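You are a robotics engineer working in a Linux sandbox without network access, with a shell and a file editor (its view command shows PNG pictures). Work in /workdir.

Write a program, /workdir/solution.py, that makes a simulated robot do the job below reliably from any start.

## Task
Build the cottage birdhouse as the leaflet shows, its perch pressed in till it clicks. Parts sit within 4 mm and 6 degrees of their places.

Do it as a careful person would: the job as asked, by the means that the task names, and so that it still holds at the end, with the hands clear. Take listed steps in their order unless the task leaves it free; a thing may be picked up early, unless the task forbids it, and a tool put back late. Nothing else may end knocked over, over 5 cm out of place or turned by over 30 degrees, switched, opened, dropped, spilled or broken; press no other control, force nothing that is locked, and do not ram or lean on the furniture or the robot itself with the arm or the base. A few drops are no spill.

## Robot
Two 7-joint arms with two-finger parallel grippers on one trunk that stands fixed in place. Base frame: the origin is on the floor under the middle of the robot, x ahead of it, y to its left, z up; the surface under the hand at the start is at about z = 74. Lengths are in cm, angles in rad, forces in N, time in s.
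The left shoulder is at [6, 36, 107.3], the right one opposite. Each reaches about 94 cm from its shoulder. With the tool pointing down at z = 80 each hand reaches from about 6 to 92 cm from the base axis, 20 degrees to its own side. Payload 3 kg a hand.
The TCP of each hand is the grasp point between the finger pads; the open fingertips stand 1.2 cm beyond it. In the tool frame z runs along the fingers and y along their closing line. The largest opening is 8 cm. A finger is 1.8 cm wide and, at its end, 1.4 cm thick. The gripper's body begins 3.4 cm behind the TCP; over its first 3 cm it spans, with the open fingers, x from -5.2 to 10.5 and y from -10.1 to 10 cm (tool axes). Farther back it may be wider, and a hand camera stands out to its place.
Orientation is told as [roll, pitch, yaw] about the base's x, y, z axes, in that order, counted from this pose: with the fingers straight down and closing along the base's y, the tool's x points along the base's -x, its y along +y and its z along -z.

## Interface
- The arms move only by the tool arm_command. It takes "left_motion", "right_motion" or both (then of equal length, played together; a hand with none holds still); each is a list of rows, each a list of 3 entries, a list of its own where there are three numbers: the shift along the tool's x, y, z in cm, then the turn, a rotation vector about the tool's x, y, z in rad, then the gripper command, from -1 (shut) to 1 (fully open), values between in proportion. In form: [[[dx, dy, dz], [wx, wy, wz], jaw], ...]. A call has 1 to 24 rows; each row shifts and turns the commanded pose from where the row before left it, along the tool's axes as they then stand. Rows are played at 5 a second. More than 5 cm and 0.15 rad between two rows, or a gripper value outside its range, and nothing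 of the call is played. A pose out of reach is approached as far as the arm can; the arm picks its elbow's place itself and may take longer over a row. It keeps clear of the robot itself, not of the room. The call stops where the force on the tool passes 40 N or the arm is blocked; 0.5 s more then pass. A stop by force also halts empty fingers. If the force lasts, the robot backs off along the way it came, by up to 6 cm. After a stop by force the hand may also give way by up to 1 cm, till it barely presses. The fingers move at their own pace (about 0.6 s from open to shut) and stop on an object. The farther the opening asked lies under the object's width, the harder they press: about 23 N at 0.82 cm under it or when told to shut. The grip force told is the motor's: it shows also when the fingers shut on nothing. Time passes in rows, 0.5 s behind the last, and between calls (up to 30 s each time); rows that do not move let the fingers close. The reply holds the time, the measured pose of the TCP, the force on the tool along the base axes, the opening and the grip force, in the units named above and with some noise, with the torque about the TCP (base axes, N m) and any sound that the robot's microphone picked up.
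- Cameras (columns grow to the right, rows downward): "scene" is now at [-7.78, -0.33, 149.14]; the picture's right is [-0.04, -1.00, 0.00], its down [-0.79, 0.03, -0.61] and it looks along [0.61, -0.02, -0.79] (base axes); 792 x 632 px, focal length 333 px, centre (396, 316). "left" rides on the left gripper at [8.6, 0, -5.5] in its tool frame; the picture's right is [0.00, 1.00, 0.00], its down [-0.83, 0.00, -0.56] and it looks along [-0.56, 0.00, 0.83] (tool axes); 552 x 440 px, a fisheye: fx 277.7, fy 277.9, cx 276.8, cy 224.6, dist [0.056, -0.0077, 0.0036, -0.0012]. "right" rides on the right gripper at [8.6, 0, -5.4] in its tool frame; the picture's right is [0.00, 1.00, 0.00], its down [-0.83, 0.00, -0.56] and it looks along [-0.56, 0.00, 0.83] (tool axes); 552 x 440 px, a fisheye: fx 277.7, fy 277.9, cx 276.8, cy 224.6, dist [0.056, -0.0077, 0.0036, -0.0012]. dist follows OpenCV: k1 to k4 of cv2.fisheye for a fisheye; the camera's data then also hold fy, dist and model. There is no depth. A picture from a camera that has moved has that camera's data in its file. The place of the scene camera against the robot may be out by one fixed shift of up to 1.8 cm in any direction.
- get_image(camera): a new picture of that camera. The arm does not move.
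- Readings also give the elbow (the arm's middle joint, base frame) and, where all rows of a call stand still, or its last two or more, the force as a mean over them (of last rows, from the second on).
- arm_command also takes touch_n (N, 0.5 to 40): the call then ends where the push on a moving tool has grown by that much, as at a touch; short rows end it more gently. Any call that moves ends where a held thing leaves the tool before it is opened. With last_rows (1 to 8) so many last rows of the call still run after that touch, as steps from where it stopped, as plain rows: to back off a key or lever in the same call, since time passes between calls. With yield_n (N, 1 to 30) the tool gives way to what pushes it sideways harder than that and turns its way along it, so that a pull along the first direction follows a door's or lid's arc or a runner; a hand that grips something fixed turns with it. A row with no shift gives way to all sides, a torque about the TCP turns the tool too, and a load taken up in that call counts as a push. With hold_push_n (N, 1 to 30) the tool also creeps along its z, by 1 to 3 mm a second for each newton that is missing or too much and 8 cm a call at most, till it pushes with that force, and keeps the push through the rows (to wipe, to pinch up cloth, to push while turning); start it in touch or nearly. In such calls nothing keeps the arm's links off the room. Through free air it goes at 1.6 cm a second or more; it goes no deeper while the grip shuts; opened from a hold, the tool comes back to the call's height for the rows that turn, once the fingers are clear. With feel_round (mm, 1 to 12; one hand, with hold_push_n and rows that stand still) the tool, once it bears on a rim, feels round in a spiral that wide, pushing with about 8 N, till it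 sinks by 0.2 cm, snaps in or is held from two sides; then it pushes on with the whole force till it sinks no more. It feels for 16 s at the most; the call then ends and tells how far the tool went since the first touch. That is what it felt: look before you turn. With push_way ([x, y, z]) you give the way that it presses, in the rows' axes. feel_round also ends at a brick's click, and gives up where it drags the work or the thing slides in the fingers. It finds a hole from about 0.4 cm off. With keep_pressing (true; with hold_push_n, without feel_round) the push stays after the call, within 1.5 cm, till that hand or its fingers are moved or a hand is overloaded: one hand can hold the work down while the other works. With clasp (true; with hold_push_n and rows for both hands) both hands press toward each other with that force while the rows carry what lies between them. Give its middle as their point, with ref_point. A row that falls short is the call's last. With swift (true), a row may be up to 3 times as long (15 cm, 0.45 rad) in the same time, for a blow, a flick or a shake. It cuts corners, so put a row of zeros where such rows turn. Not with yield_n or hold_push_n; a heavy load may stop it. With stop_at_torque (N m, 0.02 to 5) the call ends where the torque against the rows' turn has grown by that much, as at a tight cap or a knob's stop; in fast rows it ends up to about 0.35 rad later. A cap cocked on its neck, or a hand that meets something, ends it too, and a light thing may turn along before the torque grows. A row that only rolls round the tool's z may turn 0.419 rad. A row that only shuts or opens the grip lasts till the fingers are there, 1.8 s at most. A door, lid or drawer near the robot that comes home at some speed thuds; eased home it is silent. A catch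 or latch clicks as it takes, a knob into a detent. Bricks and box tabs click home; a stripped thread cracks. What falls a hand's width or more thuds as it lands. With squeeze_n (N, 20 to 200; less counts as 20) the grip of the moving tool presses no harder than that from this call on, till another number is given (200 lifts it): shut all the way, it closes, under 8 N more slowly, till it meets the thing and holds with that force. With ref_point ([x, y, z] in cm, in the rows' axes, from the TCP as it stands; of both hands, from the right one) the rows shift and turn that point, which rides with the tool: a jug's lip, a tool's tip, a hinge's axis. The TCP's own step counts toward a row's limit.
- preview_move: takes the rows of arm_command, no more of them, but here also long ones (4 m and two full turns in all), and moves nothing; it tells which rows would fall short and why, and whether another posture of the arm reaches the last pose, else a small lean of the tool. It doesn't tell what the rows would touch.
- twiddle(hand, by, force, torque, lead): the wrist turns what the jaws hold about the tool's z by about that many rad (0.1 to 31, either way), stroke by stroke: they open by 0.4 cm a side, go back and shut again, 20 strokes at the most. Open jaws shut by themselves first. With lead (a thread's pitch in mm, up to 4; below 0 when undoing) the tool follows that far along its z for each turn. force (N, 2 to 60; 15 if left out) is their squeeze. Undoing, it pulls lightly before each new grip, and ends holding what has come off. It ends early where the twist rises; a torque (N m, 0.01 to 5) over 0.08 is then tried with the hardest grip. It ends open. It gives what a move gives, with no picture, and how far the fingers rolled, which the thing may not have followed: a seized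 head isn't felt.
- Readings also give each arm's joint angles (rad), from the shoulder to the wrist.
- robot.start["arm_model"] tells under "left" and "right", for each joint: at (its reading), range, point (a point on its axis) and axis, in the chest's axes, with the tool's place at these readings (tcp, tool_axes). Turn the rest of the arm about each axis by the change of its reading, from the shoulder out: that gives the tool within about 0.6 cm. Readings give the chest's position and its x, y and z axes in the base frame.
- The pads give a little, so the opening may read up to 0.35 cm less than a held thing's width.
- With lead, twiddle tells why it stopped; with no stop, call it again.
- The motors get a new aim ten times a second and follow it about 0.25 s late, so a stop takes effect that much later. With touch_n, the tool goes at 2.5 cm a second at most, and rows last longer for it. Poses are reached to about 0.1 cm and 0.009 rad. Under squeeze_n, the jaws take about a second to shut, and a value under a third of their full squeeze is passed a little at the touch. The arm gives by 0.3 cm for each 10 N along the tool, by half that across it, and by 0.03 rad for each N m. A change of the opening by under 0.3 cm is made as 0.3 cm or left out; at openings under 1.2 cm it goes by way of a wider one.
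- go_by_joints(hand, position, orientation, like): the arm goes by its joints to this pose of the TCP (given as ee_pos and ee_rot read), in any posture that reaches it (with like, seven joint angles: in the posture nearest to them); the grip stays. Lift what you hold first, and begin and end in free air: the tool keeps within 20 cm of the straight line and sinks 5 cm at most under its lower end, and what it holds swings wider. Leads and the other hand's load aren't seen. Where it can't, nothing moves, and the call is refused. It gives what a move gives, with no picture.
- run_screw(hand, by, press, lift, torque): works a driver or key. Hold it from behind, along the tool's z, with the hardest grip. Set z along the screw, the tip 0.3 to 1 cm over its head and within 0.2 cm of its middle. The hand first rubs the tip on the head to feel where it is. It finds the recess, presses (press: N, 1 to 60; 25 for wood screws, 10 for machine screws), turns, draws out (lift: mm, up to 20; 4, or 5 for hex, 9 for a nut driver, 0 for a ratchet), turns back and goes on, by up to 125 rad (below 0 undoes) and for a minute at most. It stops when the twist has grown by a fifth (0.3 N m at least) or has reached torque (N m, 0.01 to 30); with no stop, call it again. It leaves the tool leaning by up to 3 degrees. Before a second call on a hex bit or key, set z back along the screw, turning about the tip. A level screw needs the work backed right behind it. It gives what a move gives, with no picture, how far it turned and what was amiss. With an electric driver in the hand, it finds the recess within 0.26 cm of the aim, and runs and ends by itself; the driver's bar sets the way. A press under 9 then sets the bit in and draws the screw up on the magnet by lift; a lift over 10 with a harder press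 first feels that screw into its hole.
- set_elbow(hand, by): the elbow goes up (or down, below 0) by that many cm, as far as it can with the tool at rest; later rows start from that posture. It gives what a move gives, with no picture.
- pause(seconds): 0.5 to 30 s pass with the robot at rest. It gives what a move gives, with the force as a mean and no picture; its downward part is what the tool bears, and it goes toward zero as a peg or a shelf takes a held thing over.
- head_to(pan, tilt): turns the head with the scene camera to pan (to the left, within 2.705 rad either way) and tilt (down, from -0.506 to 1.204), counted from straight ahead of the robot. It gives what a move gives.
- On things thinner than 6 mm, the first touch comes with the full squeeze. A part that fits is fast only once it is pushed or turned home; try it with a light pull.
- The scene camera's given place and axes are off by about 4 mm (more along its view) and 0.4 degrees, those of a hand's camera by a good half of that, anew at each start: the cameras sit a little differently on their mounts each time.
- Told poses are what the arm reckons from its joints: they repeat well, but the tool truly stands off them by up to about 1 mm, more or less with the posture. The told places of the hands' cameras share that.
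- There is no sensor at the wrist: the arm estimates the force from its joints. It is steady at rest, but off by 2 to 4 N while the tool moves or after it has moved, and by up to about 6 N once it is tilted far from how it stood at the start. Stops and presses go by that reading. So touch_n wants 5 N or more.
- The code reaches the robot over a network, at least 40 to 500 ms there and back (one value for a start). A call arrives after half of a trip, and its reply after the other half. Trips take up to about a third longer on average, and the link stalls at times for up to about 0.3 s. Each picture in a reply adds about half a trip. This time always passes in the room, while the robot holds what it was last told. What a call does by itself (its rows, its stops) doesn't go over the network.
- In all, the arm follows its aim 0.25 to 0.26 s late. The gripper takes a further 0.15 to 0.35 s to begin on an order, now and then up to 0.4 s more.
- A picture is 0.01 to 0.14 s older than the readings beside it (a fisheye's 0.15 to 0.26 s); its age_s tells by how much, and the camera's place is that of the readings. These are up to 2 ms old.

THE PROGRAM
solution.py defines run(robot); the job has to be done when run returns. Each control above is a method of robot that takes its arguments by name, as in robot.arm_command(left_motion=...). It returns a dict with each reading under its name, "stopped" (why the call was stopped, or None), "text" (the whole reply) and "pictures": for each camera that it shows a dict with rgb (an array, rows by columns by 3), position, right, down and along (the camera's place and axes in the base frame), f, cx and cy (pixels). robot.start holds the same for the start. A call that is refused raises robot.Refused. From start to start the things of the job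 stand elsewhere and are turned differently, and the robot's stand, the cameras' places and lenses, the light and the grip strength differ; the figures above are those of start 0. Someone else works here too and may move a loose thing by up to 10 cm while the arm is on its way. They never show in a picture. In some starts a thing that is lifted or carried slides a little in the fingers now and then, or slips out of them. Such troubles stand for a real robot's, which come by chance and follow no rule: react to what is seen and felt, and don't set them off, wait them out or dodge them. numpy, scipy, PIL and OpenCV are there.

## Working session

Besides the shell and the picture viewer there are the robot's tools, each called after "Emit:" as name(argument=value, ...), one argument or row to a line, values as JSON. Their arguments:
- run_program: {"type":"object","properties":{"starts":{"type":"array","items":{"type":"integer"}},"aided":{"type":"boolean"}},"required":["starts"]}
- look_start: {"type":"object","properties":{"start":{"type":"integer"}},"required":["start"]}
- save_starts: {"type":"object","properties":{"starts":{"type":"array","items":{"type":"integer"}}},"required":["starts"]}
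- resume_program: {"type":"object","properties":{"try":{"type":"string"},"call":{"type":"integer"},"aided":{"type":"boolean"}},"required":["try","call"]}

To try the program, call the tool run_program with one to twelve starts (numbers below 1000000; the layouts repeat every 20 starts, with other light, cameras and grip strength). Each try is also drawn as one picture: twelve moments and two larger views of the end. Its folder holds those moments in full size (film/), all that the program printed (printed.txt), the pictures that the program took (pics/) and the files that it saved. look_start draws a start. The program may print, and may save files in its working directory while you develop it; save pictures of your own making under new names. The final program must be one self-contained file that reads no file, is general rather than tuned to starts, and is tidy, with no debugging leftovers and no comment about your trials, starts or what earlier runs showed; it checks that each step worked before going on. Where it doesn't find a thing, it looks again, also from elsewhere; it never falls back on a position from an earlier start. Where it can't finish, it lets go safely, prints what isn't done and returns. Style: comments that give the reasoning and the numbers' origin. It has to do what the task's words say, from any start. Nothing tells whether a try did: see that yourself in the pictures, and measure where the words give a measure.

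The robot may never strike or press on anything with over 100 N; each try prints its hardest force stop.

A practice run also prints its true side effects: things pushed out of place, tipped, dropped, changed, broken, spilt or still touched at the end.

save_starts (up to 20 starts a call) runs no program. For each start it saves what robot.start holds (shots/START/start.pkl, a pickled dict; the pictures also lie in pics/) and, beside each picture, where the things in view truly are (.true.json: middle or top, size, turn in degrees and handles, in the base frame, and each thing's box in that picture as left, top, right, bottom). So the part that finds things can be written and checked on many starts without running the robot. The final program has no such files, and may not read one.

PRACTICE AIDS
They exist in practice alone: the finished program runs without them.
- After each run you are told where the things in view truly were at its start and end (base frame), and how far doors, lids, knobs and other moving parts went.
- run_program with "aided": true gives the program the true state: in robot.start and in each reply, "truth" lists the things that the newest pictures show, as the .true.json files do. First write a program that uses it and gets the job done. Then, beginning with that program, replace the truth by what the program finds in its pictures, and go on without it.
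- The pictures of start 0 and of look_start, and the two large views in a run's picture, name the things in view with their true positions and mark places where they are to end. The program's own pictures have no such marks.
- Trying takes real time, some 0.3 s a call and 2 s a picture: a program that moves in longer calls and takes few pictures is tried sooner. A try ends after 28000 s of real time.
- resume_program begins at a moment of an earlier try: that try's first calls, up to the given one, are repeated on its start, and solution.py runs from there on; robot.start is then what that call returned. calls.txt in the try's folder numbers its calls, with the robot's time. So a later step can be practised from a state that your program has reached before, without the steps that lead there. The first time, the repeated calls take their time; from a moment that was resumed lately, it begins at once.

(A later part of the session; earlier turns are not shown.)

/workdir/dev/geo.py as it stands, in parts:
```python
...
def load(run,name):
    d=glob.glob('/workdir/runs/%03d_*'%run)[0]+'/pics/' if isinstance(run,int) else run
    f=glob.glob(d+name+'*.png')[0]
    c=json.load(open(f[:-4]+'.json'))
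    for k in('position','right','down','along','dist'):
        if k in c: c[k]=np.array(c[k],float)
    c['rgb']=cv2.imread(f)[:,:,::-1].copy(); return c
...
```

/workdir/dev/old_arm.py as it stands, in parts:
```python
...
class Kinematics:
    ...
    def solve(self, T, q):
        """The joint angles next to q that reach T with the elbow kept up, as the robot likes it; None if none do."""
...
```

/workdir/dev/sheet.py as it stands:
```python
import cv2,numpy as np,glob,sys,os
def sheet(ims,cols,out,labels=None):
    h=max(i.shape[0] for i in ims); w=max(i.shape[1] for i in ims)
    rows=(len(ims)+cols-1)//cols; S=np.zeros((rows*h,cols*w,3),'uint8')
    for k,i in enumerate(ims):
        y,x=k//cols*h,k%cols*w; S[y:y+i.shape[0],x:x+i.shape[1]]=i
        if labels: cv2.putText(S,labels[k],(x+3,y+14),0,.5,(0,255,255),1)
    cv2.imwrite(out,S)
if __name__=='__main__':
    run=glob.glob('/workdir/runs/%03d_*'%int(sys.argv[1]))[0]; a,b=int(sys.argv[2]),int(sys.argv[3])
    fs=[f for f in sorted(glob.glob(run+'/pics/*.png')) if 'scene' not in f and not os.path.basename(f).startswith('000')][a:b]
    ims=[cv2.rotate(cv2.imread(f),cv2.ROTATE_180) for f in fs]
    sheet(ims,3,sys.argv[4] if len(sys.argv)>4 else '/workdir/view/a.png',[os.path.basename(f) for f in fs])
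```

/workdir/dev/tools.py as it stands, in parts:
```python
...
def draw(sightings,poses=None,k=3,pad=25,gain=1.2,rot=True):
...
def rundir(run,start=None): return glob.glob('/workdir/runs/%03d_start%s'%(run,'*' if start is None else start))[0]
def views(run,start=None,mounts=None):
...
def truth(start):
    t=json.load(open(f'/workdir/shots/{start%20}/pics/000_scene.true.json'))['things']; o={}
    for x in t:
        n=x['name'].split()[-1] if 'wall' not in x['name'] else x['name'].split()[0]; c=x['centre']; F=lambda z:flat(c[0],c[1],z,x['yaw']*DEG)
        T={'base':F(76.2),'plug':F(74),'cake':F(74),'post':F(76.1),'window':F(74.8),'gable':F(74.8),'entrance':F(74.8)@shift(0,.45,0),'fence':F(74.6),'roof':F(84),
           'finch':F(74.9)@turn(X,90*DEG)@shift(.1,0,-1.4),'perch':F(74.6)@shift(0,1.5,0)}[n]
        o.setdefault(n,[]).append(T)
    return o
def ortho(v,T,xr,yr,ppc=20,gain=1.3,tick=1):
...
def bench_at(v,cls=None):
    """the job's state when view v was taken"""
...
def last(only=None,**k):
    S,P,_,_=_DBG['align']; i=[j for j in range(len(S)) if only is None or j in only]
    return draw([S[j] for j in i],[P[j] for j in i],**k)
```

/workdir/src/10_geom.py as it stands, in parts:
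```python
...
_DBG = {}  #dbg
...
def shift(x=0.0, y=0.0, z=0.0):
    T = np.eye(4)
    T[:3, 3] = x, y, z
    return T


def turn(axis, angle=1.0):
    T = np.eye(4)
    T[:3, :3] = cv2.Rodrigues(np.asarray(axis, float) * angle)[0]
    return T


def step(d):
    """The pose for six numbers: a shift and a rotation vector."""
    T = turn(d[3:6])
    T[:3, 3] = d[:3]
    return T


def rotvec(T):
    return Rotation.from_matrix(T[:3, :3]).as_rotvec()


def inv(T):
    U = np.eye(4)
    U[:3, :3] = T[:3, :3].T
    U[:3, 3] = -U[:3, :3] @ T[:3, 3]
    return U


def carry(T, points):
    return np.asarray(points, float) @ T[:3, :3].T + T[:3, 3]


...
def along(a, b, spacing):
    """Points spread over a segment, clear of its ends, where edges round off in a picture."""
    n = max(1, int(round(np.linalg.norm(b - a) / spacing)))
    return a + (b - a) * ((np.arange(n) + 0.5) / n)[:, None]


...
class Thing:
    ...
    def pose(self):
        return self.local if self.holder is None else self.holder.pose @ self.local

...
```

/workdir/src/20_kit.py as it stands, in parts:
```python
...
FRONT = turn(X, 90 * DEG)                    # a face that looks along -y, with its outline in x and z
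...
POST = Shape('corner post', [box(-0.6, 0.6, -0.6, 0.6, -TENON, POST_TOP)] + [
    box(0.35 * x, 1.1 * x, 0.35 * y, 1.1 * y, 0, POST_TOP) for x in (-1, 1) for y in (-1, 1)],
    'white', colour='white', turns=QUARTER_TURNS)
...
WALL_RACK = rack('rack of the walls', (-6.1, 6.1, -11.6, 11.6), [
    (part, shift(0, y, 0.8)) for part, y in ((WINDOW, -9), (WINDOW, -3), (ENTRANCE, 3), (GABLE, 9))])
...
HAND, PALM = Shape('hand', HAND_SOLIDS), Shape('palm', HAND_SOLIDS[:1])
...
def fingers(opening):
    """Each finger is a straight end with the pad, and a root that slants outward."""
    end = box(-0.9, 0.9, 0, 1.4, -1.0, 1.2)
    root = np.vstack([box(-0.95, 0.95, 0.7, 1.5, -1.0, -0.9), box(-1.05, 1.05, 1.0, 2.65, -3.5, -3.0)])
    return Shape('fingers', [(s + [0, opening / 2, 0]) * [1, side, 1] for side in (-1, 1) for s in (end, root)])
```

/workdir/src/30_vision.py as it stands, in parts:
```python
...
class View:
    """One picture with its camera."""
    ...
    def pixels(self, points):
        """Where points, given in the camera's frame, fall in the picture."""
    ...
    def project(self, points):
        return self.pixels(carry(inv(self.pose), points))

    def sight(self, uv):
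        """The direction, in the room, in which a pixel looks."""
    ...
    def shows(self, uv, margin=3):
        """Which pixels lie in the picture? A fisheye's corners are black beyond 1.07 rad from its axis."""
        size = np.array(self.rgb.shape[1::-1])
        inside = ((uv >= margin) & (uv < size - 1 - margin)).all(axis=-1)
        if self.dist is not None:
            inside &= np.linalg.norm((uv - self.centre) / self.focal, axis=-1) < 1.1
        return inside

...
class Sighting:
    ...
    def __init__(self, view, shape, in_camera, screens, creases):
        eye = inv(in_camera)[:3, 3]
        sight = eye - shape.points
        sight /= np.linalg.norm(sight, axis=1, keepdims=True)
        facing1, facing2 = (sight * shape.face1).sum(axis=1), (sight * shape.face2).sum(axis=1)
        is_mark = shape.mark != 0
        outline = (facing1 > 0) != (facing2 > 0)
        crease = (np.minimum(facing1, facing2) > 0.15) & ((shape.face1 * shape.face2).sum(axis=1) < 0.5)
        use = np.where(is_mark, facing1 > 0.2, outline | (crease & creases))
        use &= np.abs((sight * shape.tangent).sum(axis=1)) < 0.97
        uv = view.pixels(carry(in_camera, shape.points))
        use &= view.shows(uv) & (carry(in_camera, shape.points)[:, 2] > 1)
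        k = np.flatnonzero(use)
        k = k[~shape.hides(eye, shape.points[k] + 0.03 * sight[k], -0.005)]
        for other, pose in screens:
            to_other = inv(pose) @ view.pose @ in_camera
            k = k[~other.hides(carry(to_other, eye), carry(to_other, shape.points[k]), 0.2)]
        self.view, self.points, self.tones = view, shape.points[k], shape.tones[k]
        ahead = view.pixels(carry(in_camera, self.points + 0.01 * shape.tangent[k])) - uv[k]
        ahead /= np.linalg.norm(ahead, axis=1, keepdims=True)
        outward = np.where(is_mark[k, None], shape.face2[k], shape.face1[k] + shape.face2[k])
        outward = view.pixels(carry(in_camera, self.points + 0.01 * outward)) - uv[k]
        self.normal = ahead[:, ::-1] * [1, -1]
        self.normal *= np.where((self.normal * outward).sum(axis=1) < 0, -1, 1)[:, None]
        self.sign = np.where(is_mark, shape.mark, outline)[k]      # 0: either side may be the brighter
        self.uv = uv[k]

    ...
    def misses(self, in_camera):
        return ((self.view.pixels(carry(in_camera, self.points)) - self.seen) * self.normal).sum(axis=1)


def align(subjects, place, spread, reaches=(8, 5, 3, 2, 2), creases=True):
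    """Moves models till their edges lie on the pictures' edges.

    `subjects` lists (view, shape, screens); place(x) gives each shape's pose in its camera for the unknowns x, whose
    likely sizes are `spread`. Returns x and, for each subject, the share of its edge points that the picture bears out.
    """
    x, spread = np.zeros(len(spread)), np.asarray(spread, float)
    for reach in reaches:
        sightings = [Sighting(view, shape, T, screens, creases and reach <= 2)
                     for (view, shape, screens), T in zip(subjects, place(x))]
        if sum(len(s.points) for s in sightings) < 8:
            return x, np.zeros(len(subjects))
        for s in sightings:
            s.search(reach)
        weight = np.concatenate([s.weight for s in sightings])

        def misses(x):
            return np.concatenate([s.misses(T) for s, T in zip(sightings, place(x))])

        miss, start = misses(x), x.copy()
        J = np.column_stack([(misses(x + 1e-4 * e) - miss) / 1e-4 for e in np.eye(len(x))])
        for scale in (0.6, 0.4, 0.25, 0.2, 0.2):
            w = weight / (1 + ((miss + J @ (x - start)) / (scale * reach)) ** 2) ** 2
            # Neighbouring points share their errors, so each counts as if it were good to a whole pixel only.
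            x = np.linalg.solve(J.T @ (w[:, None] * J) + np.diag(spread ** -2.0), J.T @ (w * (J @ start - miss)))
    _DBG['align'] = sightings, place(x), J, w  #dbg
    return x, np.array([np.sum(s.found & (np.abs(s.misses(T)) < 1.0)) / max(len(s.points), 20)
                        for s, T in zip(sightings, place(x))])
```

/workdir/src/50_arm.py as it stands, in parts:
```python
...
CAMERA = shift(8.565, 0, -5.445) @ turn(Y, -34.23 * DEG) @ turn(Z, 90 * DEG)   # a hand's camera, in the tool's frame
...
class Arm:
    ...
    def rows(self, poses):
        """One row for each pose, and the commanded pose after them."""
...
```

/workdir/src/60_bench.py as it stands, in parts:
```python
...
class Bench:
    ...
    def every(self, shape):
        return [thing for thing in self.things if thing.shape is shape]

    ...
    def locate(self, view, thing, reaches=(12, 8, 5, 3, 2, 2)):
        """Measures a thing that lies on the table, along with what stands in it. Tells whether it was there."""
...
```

```bash
cd /workdir && cat > dev/log.sh <<'E'
#!/bin/bash
# log.sh RUNPREFIX FROMSTEP [N]: compact log
f=$(ls -d /workdir/runs/$1*|head -1)/printed.txt
awk "/^== $2/{p=1} p" $f | grep -v "changed by as much" | sed 's/corner post/post/g; s/ wall//g; s/rack of the //; s/^   \. //; s/0\.\([0-9]\)/.\1/g; s/  */ /g' | cut -c1-${4:-170} | head -${3:-60}
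E
chmod +x dev/log.sh; dev/log.sh 013 base 24; dev/log.sh 013 gable 50
```

```text
== base call 9 clock 8.9 1.3 cpu 8
fit 2 | base 1.00 -.07 -.29 .04 r 0 -1 7
calib right [ .072 -.363 -.003 .001 0. .001 .04 -.26 -.059 .002 -.002 -.002] [1. 1. 1. 1. 1. 1. 1.]
fit 9 | base 1.00 .00 .01 .01 r 0 0 0
width base 6.56 [-1.1 .2 2.1] 32.0
fit 10 | base 1.00 .01 .03 .03 r 0 0 -2
== cake call 69 clock 19.1 99.5 cpu 9
fit 11 | seed cake .87 -.01 -.55 .00 r 0 0 2
width seed cake 2.9 [ 1. -.1 3. ] 31.9
fit 12 | seed cake .54 -.13 -.01 .07 r 1 2 0 | base 1.00 .02 -.02 .01 r 0 -1 0
fit 13 | seed cake .65 .07 -.00 -.10 r 0 4 0 | base 1.00 .01 -.01 .02 r 0 -1 0
line_up [-.028 .017 -.115] [ .001 -.002 -0. ]
left .12 [.2 3.5 2.8]
rel [-.055 .083 .035]
fit 14 | base 1.00 -.00 -.02 .02 r 0 -1 1 | seed cake .96 .04 -.04 -.01 r 0 0 0
== plug call 99 clock 10.9 145.3 cpu 9
fit 15 | nest plug .69 -.36 -.06 .00 r 0 0 0
width nest plug 4.3 [.4 .6 2.1] 32.5
fit 16 | nest plug .97 .14 .01 -.09 r 0 -8 0 | base 1.00 -.02 .01 .02 r 0 0 0
fit 17 | nest plug .69 .05 -.00 -.05 r 0 -3 0 | base 1.00 -.00 .00 .03 r 0 0 0
line_up [-.041 -.013 -.093] [-.006 .001 -0. ]
left 1.43 [-.5 .6 2.2]
fit 18 | nest plug .66 .06 .00 -.09 r 0 -20 0 | base 1.00 .02 -.02 .01 r 0 0 0
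line_up [ .029 -.019 -.067] [-.026 .002 -.001]
== gable call 301 clock 44.7 398.8 cpu 12
fit 45 | rack of thes .60 -.95 -.45 -.04 r 0 1 19 | window .62 -.05 -.00 -.01 r 0 0 -40 | window .72 .01 .03 -.01 r 0 0 -15 | entrance .85 .02 .04 -.02 r 0 0 -34 | gable 
fit 46 | rack of thes .79 -.09 -.04 -.04 r 0 0 0 | window .66 -.03 .02 -.01 r 0 0 -4 | window .78 -.01 .04 -.02 r 0 0 3 | entrance .82 -.00 .04 -.02 r 0 0 4 | gable .35 .
width gable .59 [ .7 -.2 .9] 32.1
fit 47 | gable .81 -.04 .01 .01 r 2 -7 -1 | base .99 -.01 -.02 -.04 r 0 0 0 | post .00 .00 .00 .00 r 0 0 0 | post 1.00 -.01 .02 -.00 r 0 0 12
fit 48 | gable .89 -.01 .01 .02 r 0 -1 0 | base .99 .02 -.01 -.05 r 0 0 0 | post .00 .00 .00 .00 r 0 0 0 | post 1.00 -.01 .01 -.00 r 0 0 15
line_up [.055 .081 .006] [ .001 -.003 .002]
left .05 [ .4 -.1 0. ]
left -.02 [ 1.6 -.2 0. ]
left .15 [.5 .8 2.9]
rel [ .018 -.045 .018]
fit 49 | base 1.00 -.01 .01 -.07 r 1 1 0 | gable .81 .00 .01 -.00 r 0 0 8 | post .82 -.02 .02 -.01 r 0 0 6 | post 1.00 -.01 .00 -.00 r 0 0 0 | post .96 -.03 -.03 -.01 r -
== window0 call 339 clock 496.5 442.3 cpu 13
fit 50 | rack of thes .65 .05 .22 -.02 r 0 -2 -40 | window .82 -.00 -.02 -.00 r 0 0 45 | window .73 -.00 -.08 -.02 r 0 0 23 | entrance .73 -.04 -.01 .00 r 0 2 27
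width window .6 [ .3 -.3 .5] 31.8
fit 51 | window .97 -.20 .01 .08 r 1 -17 0 | base 1.00 .03 .07 -.05 r 0 0 0 | post 1.00 .04 .01 -.00 r 0 0 4 | post .92 .04 -.00 -.00 r 0 0 -21
fit 52 | window .99 -.02 .00 -.00 r 0 -7 0 | base 1.00 -.03 -.03 -.04 r 0 0 0 | post .97 .02 .02 -.00 r 0 0 3 | post .00 .00 .00 .00 r 0 0 0
line_up [ .059 -.025 .041] [-.003 -.006 -.004]
left 1.37 [.2 1.2 0. ]
fit 53 | window .99 -.02 -.00 -.01 r 0 0 0 | base 1.00 -.01 .01 -.05 r 0 -1 0 | post .75 .00 .02 -.00 r 0 0 -1 | post .94 .01 -.00 -.00 r 0 0 1
line_up [ .07 .014 -.057] [-.003 -.006 -.003]
left 1.44 [.2 0. 1.5]
fit 54 | window .99 .01 -.00 .01 r 0 0 0 | base 1.00 .08 -.00 -.01 r 0 0 0 | post .77 .00 -.03 .00 r 0 0 -12 | post .96 .01 -.00 -.00 r 0 0 6
line_up [.07 .031 .05 ] [-.003 -.005 -.003]
left 1.41 [ .7 .2 -.1]
fit 55 | window .99 -.01 .00 -.01 r 0 0 0 | base 1.00 .00 .01 -.02 r 0 0 0 | post .91 .00 -.01 .00 r 0 0 2 | post .00 .00 .00 .00 r 0 0 0
line_up [ .001 -.055 -.016] [-.004 -.006 -.003]
left 1.4 [.2 1. .1]
fit 56 | window .99 .01 .00 -.00 r 0 1 0 | base 1.00 .00 -.01 -.02 r 0 0 0 | post .97 .01 -.01 -.00 r 0 0 8 | post .98 .01 -.00 -.00 r 0 0 7
line_up [-.055 .029 -.002] [-.003 -.004 -.004]
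left 1.46 [-.3 .4 .6]
fit 57 | window .97 .01 -.00 -.00 r 0 -1 0 | base 1.00 -.06 -.00 -.04 r 0 0 1 | post .75 .00 .01 -.00 r 0 0 8 | post 1.00 -.00 .00 -.00 r 0 0 2
line_up [-0. -.018 .023] [-.002 -.006 -.003]
left 1.44 [.9 0. .4]
Traceback (most recent call last):
 File "solution.py", line 1309, in _dev_run
 for _, f in steps: f()
 ~^^
 File "solution.py", line 1302, in f
 action()
 ~~~~~~^^
 File "solution.py", line 1201, in fit_wall
 self.insert(self.left, self.loose(shape)[0], flat(*(p + q) / 2, np.arctan2(*(p - q)[1::-1])), POST_TOP, posts=posts)
 ~~~~~~~~~~~^^^^^^^^^^^^^^^^^^^^^^^^^^^^^^^^^^^^^^^^^^^^^^^^^^^^^^^^^^^^^^^^^^^^^^^^^^^^^^^^^^^^^^^^^^^^^^^^^^^^^^^^^
 File "solution.py", line 1164, in insert
 raise Trouble(f'the {thing.name} does not go in')
<run_path>.Trouble: the window does not go in
```

```bash
cd /workdir/dev; python3 - <<'E'
from tools import *
V=views(13); ims=[]
v=V[50]; b=bench_at(v); b.locate(v,b.every(WALL_RACK)[0]); ims.append(last(k=600))
for n in (51,57):
    v=V[n]; b=bench_at(v); b.sight(b.left,also=b.every(POST)); ims.append(last(k=600))
v=V[48]; b=bench_at(v); b.sight(b.left,also=b.every(POST)); ims.append(last(k=600))
sheet(ims,2,'/workdir/view/a.png')
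E
```

```text
   . fit 50 | rack of the walls 0.65 0.05 0.22 -0.02 r 0 -2 -40 | window wall 0.82 -0.00 -0.02 -0.00 r 0 0 45 | window wall 0.73 -0.00 -0.08 -0.02 r 0 0 23 | entrance wall 0.73 -0.04 -0.01 0.00 r 0 2 27
   . fit 51 | window wall 0.98 -0.20 0.01 0.08 r 1 -17 0 | base 1.00 0.02 0.06 -0.06 r 1 -1 0 | corner post 1.00 0.03 0.02 -0.00 r 0 0 3 | corner post 0.95 0.04 -0.03 -0.01 r 1 0 -24 | corner post 0.94 0.03 -0.00 -0.00 r 0 0 -15 | corner post 0.88 0.05 -0.01 -0.01 r 0 1 -15
   . fit 57 | window wall 0.97 0.01 -0.00 -0.00 r 0 -1 0 | base 1.00 -0.07 -0.01 -0.06 r 0 -1 1 | corner post 0.76 -0.01 0.02 -0.00 r 0 0 7 | corner post 0.93 0.04 -0.03 -0.01 r 1 0 -16 | corner post 1.00 -0.01 0.00 -0.00 r 0 0 8 | corner post 0.91 0.06 -0.02 -0.01 r 0 0 2
   . fit 48 | gable wall 0.89 -0.01 0.01 0.02 r 0 -1 0 | base 0.99 0.02 -0.01 -0.06 r 0 0 0 | corner post 0.00 0.00 0.00 0.00 r 0 0 0 | corner post 1.00 -0.01 0.01 -0.00 r 0 0 14 | corner post 0.92 -0.03 -0.01 -0.01 r 0 0 -13 | corner post 0.77 -0.02 0.01 -0.00 r 0 1 15
```

View /workdir/view/a.png

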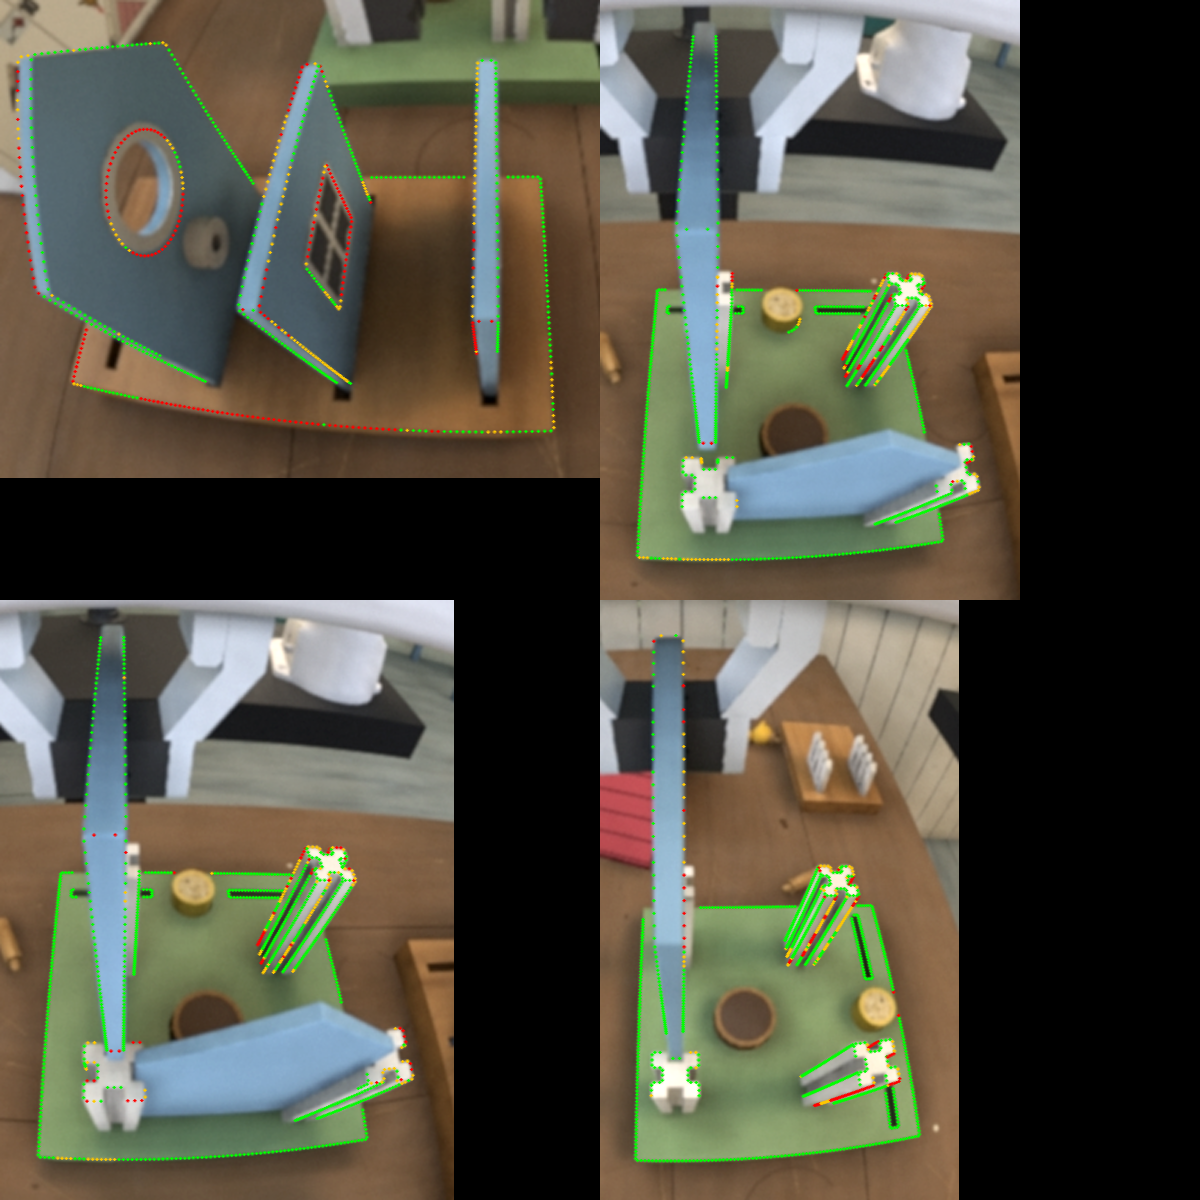

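```bash
cd /workdir && python3 - <<'E'
p='src/10_geom.py'; s=open(p).read()
s=s.replace('''    n = max(1, int(round(np.linalg.norm(b - a) / spacing)))
''','''    length = np.linalg.norm(b - a)
    n = max(int(round(length / spacing)), min(int(length / 0.11), 6), 1)       # short edges have to count, too
''')
open(p,'w').write(s)
p='src/30_vision.py'; s=open(p).read()
s=s.replace('''    x, spread = np.zeros(len(spread)), np.asarray(spread, float)
    for reach in reaches:''','''    # Blur and glare make a thing look a little larger or smaller than it is. That is one more unknown for each.
    n, spread = len(spread), np.r_[spread, [0.3] * len(subjects)]
    x = np.zeros(len(spread))
    for reach in reaches:''')
s=s.replace("zip(subjects, place(x))]","zip(subjects, place(x[:n]))]")
s=s.replace("return x, np.zeros(len(subjects))","return x[:n], np.zeros(len(subjects))")
s=s.replace('''            return np.concatenate([s.misses(T) for s, T in zip(sightings, place(x))])''','''            return np.concatenate([s.misses(T) + grown * s.sign for s, T, grown in zip(sightings, place(x[:n]), x[n:])])''')
s=s.replace('''    _DBG['align'] = sightings, place(x), J, w  #dbg
    return x, np.array([np.sum(s.found & (np.abs(s.misses(T)) < 1.0)) / max(len(s.points), 20)
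                        for s, T in zip(sightings, place(x))])''','''    _DBG['align'] = sightings, place(x[:n]), J, w; _DBG['x'] = x  #dbg
    return x[:n], np.array([np.sum(s.found & (np.abs(s.misses(T)) < 1.0)) / max(len(s.points), 20)
                            for s, T in zip(sightings, place(x[:n]))])''')
s=s.replace("self.view, self.points, self.tones = view, shape.points[k], shape.tones[k]\n","self.view, self.points, self.tones = view, shape.points[k], shape.tones[k]\n        self.k = k  #dbg\n")
open(p,'w').write(s)
E
cat >> dev/tools.py <<'E'
def oldviews(run,mounts,w={'left':(0.006,-.005,-.036),'right':(-.189,-.135,.043)},opening=8.0):
    out=[]
    for f in sorted(glob.glob(rundir(run)+'/pics/*.png')):
        n=os.path.basename(f)[:-4]; side=n.split('_')[1]
        if side=='scene' or n.startswith('000'): continue
        v=View(load(run,n)); v.tool=shift(*-np.array(w[side]))@v.pose@inv(CAMERA); v.pose=v.tool@CAMERA@mounts[side]
        v.screens=[(fingers(opening),v.tool),(PALM,v.tool)]; v.side=side; v.n=n; out.append(v)
    return out
def faces(shape,pose,vs,screens=(),spread=(.2,.2,.02,.002,.002,.03),reaches=(8,5,3,3),dist=32,show=True,sig=.15):
    """multi-view pose fit, then an offset for each face; returns pose, views used"""
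    vs=[v for v in vs if np.linalg.norm(v.pose[:3,3]-carry(pose,shape.middle))<dist and v.shows(v.project(carry(pose,shape.middle)),40)]
    F=shift(*carry(pose,shape.middle)); mv=lambda x:F@step(x)@inv(F)@pose
    x,su=align([(v,shape,v.screens+list(screens)) for v in vs],lambda x:[inv(v.pose)@mv(x) for v in vs],spread,reaches)
    S,P,_,_=_DBG['align']; print(shape.name,[v.n for v in vs],x,su.round(2))
    keys={}; rows=[]
    for i,(s,T) in enumerate(zip(S,P)):
        if not len(s.points): continue
        m=s.misses(T); base=s.view.pixels(carry(T,s.points))
        for j,k in enumerate(s.k):
            if not s.found[j]: continue
            n1,n2,p=shape.face1[k],shape.face2[k],shape.points[k]; D=np.linalg.pinv(np.array([n1,n2])); r={}
            for n,d,second in ((n1,D[:,0],0),(n2,D[:,1],1)):
                key=(*(n.round(2)+0.),round(n@p,2))
                if shape.mark[k] and second and np.abs(n).max()<.999: key=('ring',round(shape.mark[k]))
                elif 1e-3<abs(n[np.abs(n).argsort()[1]]) and len(shape.solids[0].normals)>12: key=('round',round(n@p,2))
                r[keys.setdefault(key,len(keys))]=(s.view.pixels(carry(T,p+.01*d))-base[j])@s.normal[j]/.01
            rows.append((r,m[j],s.weight[j],s.sign[j]))
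    A=np.zeros((len(rows),len(keys)+1)); b=np.array([r[1] for r in rows]); w0=np.array([r[2] for r in rows])
    for i,r in enumerate(rows):
        for k,v in r[0].items(): A[i,k]=v
        A[i,-1]=r[3]
    d=np.zeros(A.shape[1]); pri=np.diag(np.r_[np.full(len(keys),sig**-2.),.1**-2])
    for sc in (3,2,1,.7,.7):
        w=w0/(1+((b+A@d)/sc)**2)**2; H=A.T@(w[:,None]*A)+pri; d=np.linalg.solve(H,-A.T@(w*b))
    sd=np.sqrt(np.diag(np.linalg.inv(H)))
    if show: print('  ',*[f'{tuple(float(q) if not isinstance(q,str) else q for q in k)}:{d[i]:+.2f}' for k,i in sorted(keys.items(),key=lambda t:str(t[0])) if sd[i]<.03],'bias %.2f'%d[-1])
    return mv(x),S,P
E
cd dev; python3 - <<'E'
from tools import *
V=views(13); M={s:[v for v in V if v.side==s][-1].log['mount'] for s in('left','right')}; pickle.dump(M,open('m6.pkl','wb'))
O=oldviews(5,M); t=truth(6); R=t['window'][1]@shift(0,3,-.8)
al=[(p,R@T) for p,T in WALL_RACK.stock]+[(WALL_RACK,R)]; ims=[]
for k,(p,T) in enumerate(al):
    T2,S,P=faces(p,T,O+[V[45]],[a for a in al if a[1] is not T],spread=(.2,.2,.02,.01,.02,.03) if k<4 else (.2,.2,.02,.002,.002,.03)); print('   rel',(inv(R)@T2)[:3,3],rotvec(inv(R)@T2))
    al[k]=(p,T2)
    if k in(0,2,4): ims+=[draw([s],[q],k=400) for s,q in sorted(zip(S,P),key=lambda t:-len(t[0].points))[:3]]
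sheet(ims,3,'/workdir/view/a.png')
E
```

```text
window wall ['048_left', '050_left', '057_left', '061_left', '063_left', '066_left', 45] [ 0.051 -0.135 -0.026  0.001 -0.002  0.005] [0.61 0.55 0.88 0.71 0.68 0.74 0.76]
   (-1.0, 0.0, 0.0, 2.0):+0.01 (-1.0, 0.0, 0.0, 4.35):-0.05 (0.0, -1.0, 0.0, 0.3):-0.07 (0.0, 0.0, -1.0, -4.4):+0.01 (0.0, 0.0, 1.0, 11.0):-0.00 (0.0, 0.0, 1.0, 8.4):+0.25 (0.0, 1.0, 0.0, 0.3):-0.03 (1.0, 0.0, 0.0, 2.0):+0.02 (1.0, 0.0, 0.0, 4.35):-0.12 bias 0.13
   rel [ 0.131 -8.939  0.774] [0.002 0.001 0.005]
window wall ['048_left', '050_left', '057_left', '061_left', '063_left', '066_left', '068_left', 45] [ 0.045 -0.022 -0.027  0.    -0.001  0.007] [0.53 1.   0.71 0.83 0.89 0.99 0.88 0.64]
   (-1.0, 0.0, 0.0, 2.0):-0.01 (-1.0, 0.0, 0.0, 4.35):-0.06 (0.0, -1.0, 0.0, 0.3):-0.04 (0.0, 0.0, 1.0, 11.0):-0.00 (0.0, 1.0, 0.0, 0.3):-0.03 (1.0, 0.0, 0.0, 2.0):+0.07 (1.0, 0.0, 0.0, 4.35):-0.06 bias 0.06
   rel [ 0.021 -2.948  0.773] [0.001 0.    0.007]
entrance wall ['057_left', '061_left', '063_left', '066_left', '068_left', 45] [ 0.021 -0.038 -0.024  0.001  0.002  0.007] [0.47 0.48 0.83 1.   0.95 0.65]
   ('ring', 1.0):+0.06 (-0.64, 0.0, 0.77, 12.41):+0.03 (-1.0, 0.0, 0.0, 4.85):-0.05 (0.0, -1.0, 0.0, 0.3):-0.07 (0.0, 1.0, 0.0, 0.3):-0.04 (0.64, 0.0, 0.77, 12.41):-0.05 (1.0, 0.0, 0.0, 4.85):-0.07 bias 0.09
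   rel [0.026 3.004 0.775] [-0.002  0.001  0.007]
gable wall ['061_left', '063_left', '066_left', '068_left', 45] [-0.244 -0.008 -0.03  -0.002 -0.033  0.006] [0.86 0.75 1.   0.99 0.98]
   (-0.64, 0.0, 0.77, 12.41):+0.04 (-1.0, 0.0, 0.0, 4.85):-0.02 (0.0, -1.0, 0.0, 0.3):-0.04 (0.0, 1.0, 0.0, 0.3):-0.05 (0.64, 0.0, 0.77, 12.41):-0.05 (1.0, 0.0, 0.0, 4.85):-0.01 bias 0.02
   rel [0.022 9.02  0.775] [ 0.033 -0.002  0.006]
rack of the walls ['061_left', 45] [-0.101  0.013 -0.001 -0.001 -0.001  0.007] [0.66 0.81]
   (-1.0, 0.0, 0.0, 6.1):+0.01 (0.0, -1.0, 0.0, 11.6):-0.19 (0.0, 1.0, 0.0, 11.6):+0.03 (1.0, 0.0, 0.0, 6.1):+0.00 bias -0.01
   rel [-0.014 -0.1   -0.001] [ 0.001 -0.001  0.007]
```

View /workdir/view/a.png

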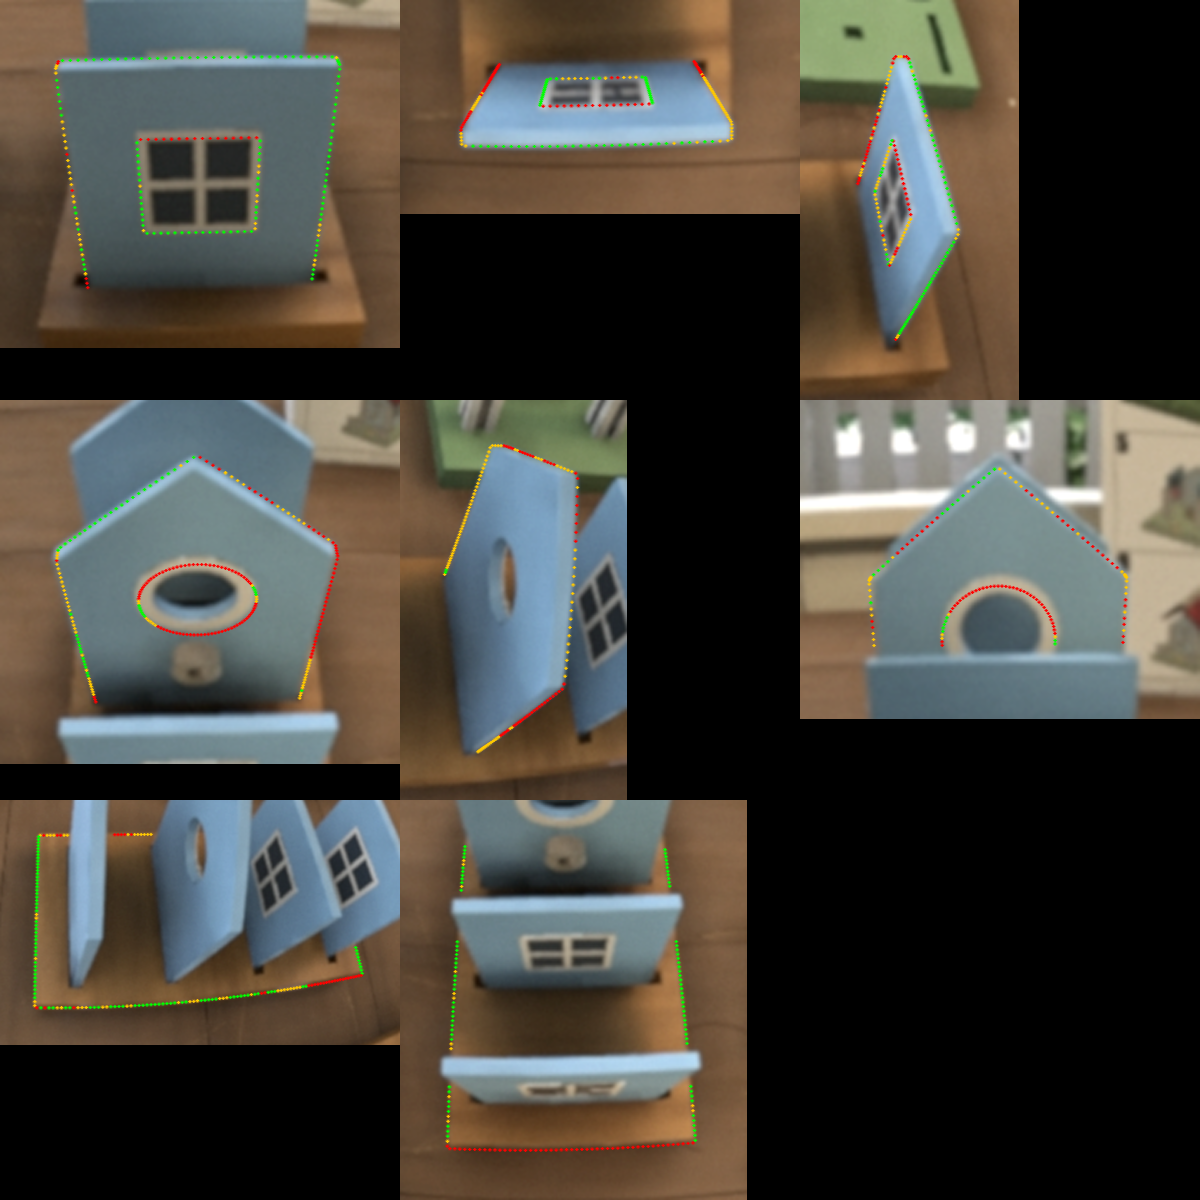

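```bash
cd /workdir/dev; python3 - <<'E'
from tools import *
M=pickle.load(open('m6.pkl','rb')); O=oldviews(5,M); t=truth(6); R=t['window'][1]@shift(0,3,-.8)@turn(Z,.007)
o={v.n[:3]:v for v in O}; E_=R@shift(.026,3.0,.8); W=R@shift(.13,-8.97,.8); ims=[]
ims.append(ortho(o['063'],E_@FRONT@shift(z=.3),(-5.5,5.5),(2,17),36))
ims.append(ortho(o['066'],W@FRONT@shift(z=.3),(-5.5,5.5),(0,12),36))
for k in ('061','063'): ims.append(ortho(o[k],E_@FRONT@shift(z=1.2),(-2,2),(3.5,8),90))
sheet(ims,4,'/workdir/view/a.png')
print([(v.n,(inv(E_)@v.pose)[:3,3].round(0)) for v in O if v.side=='left'])
E
```

```text
[('048_left', array([-13., -18.,  26.])), ('050_left', array([-12., -33.,  18.])), ('054_left', array([-29., -12.,  21.])), ('057_left', array([ -0., -30.,  20.])), ('061_left', array([ -0., -15.,  29.])), ('063_left', array([ 0., -5., 33.])), ('066_left', array([-15.,  -4.,  29.])), ('068_left', array([-6.,  7., 32.]))]
```

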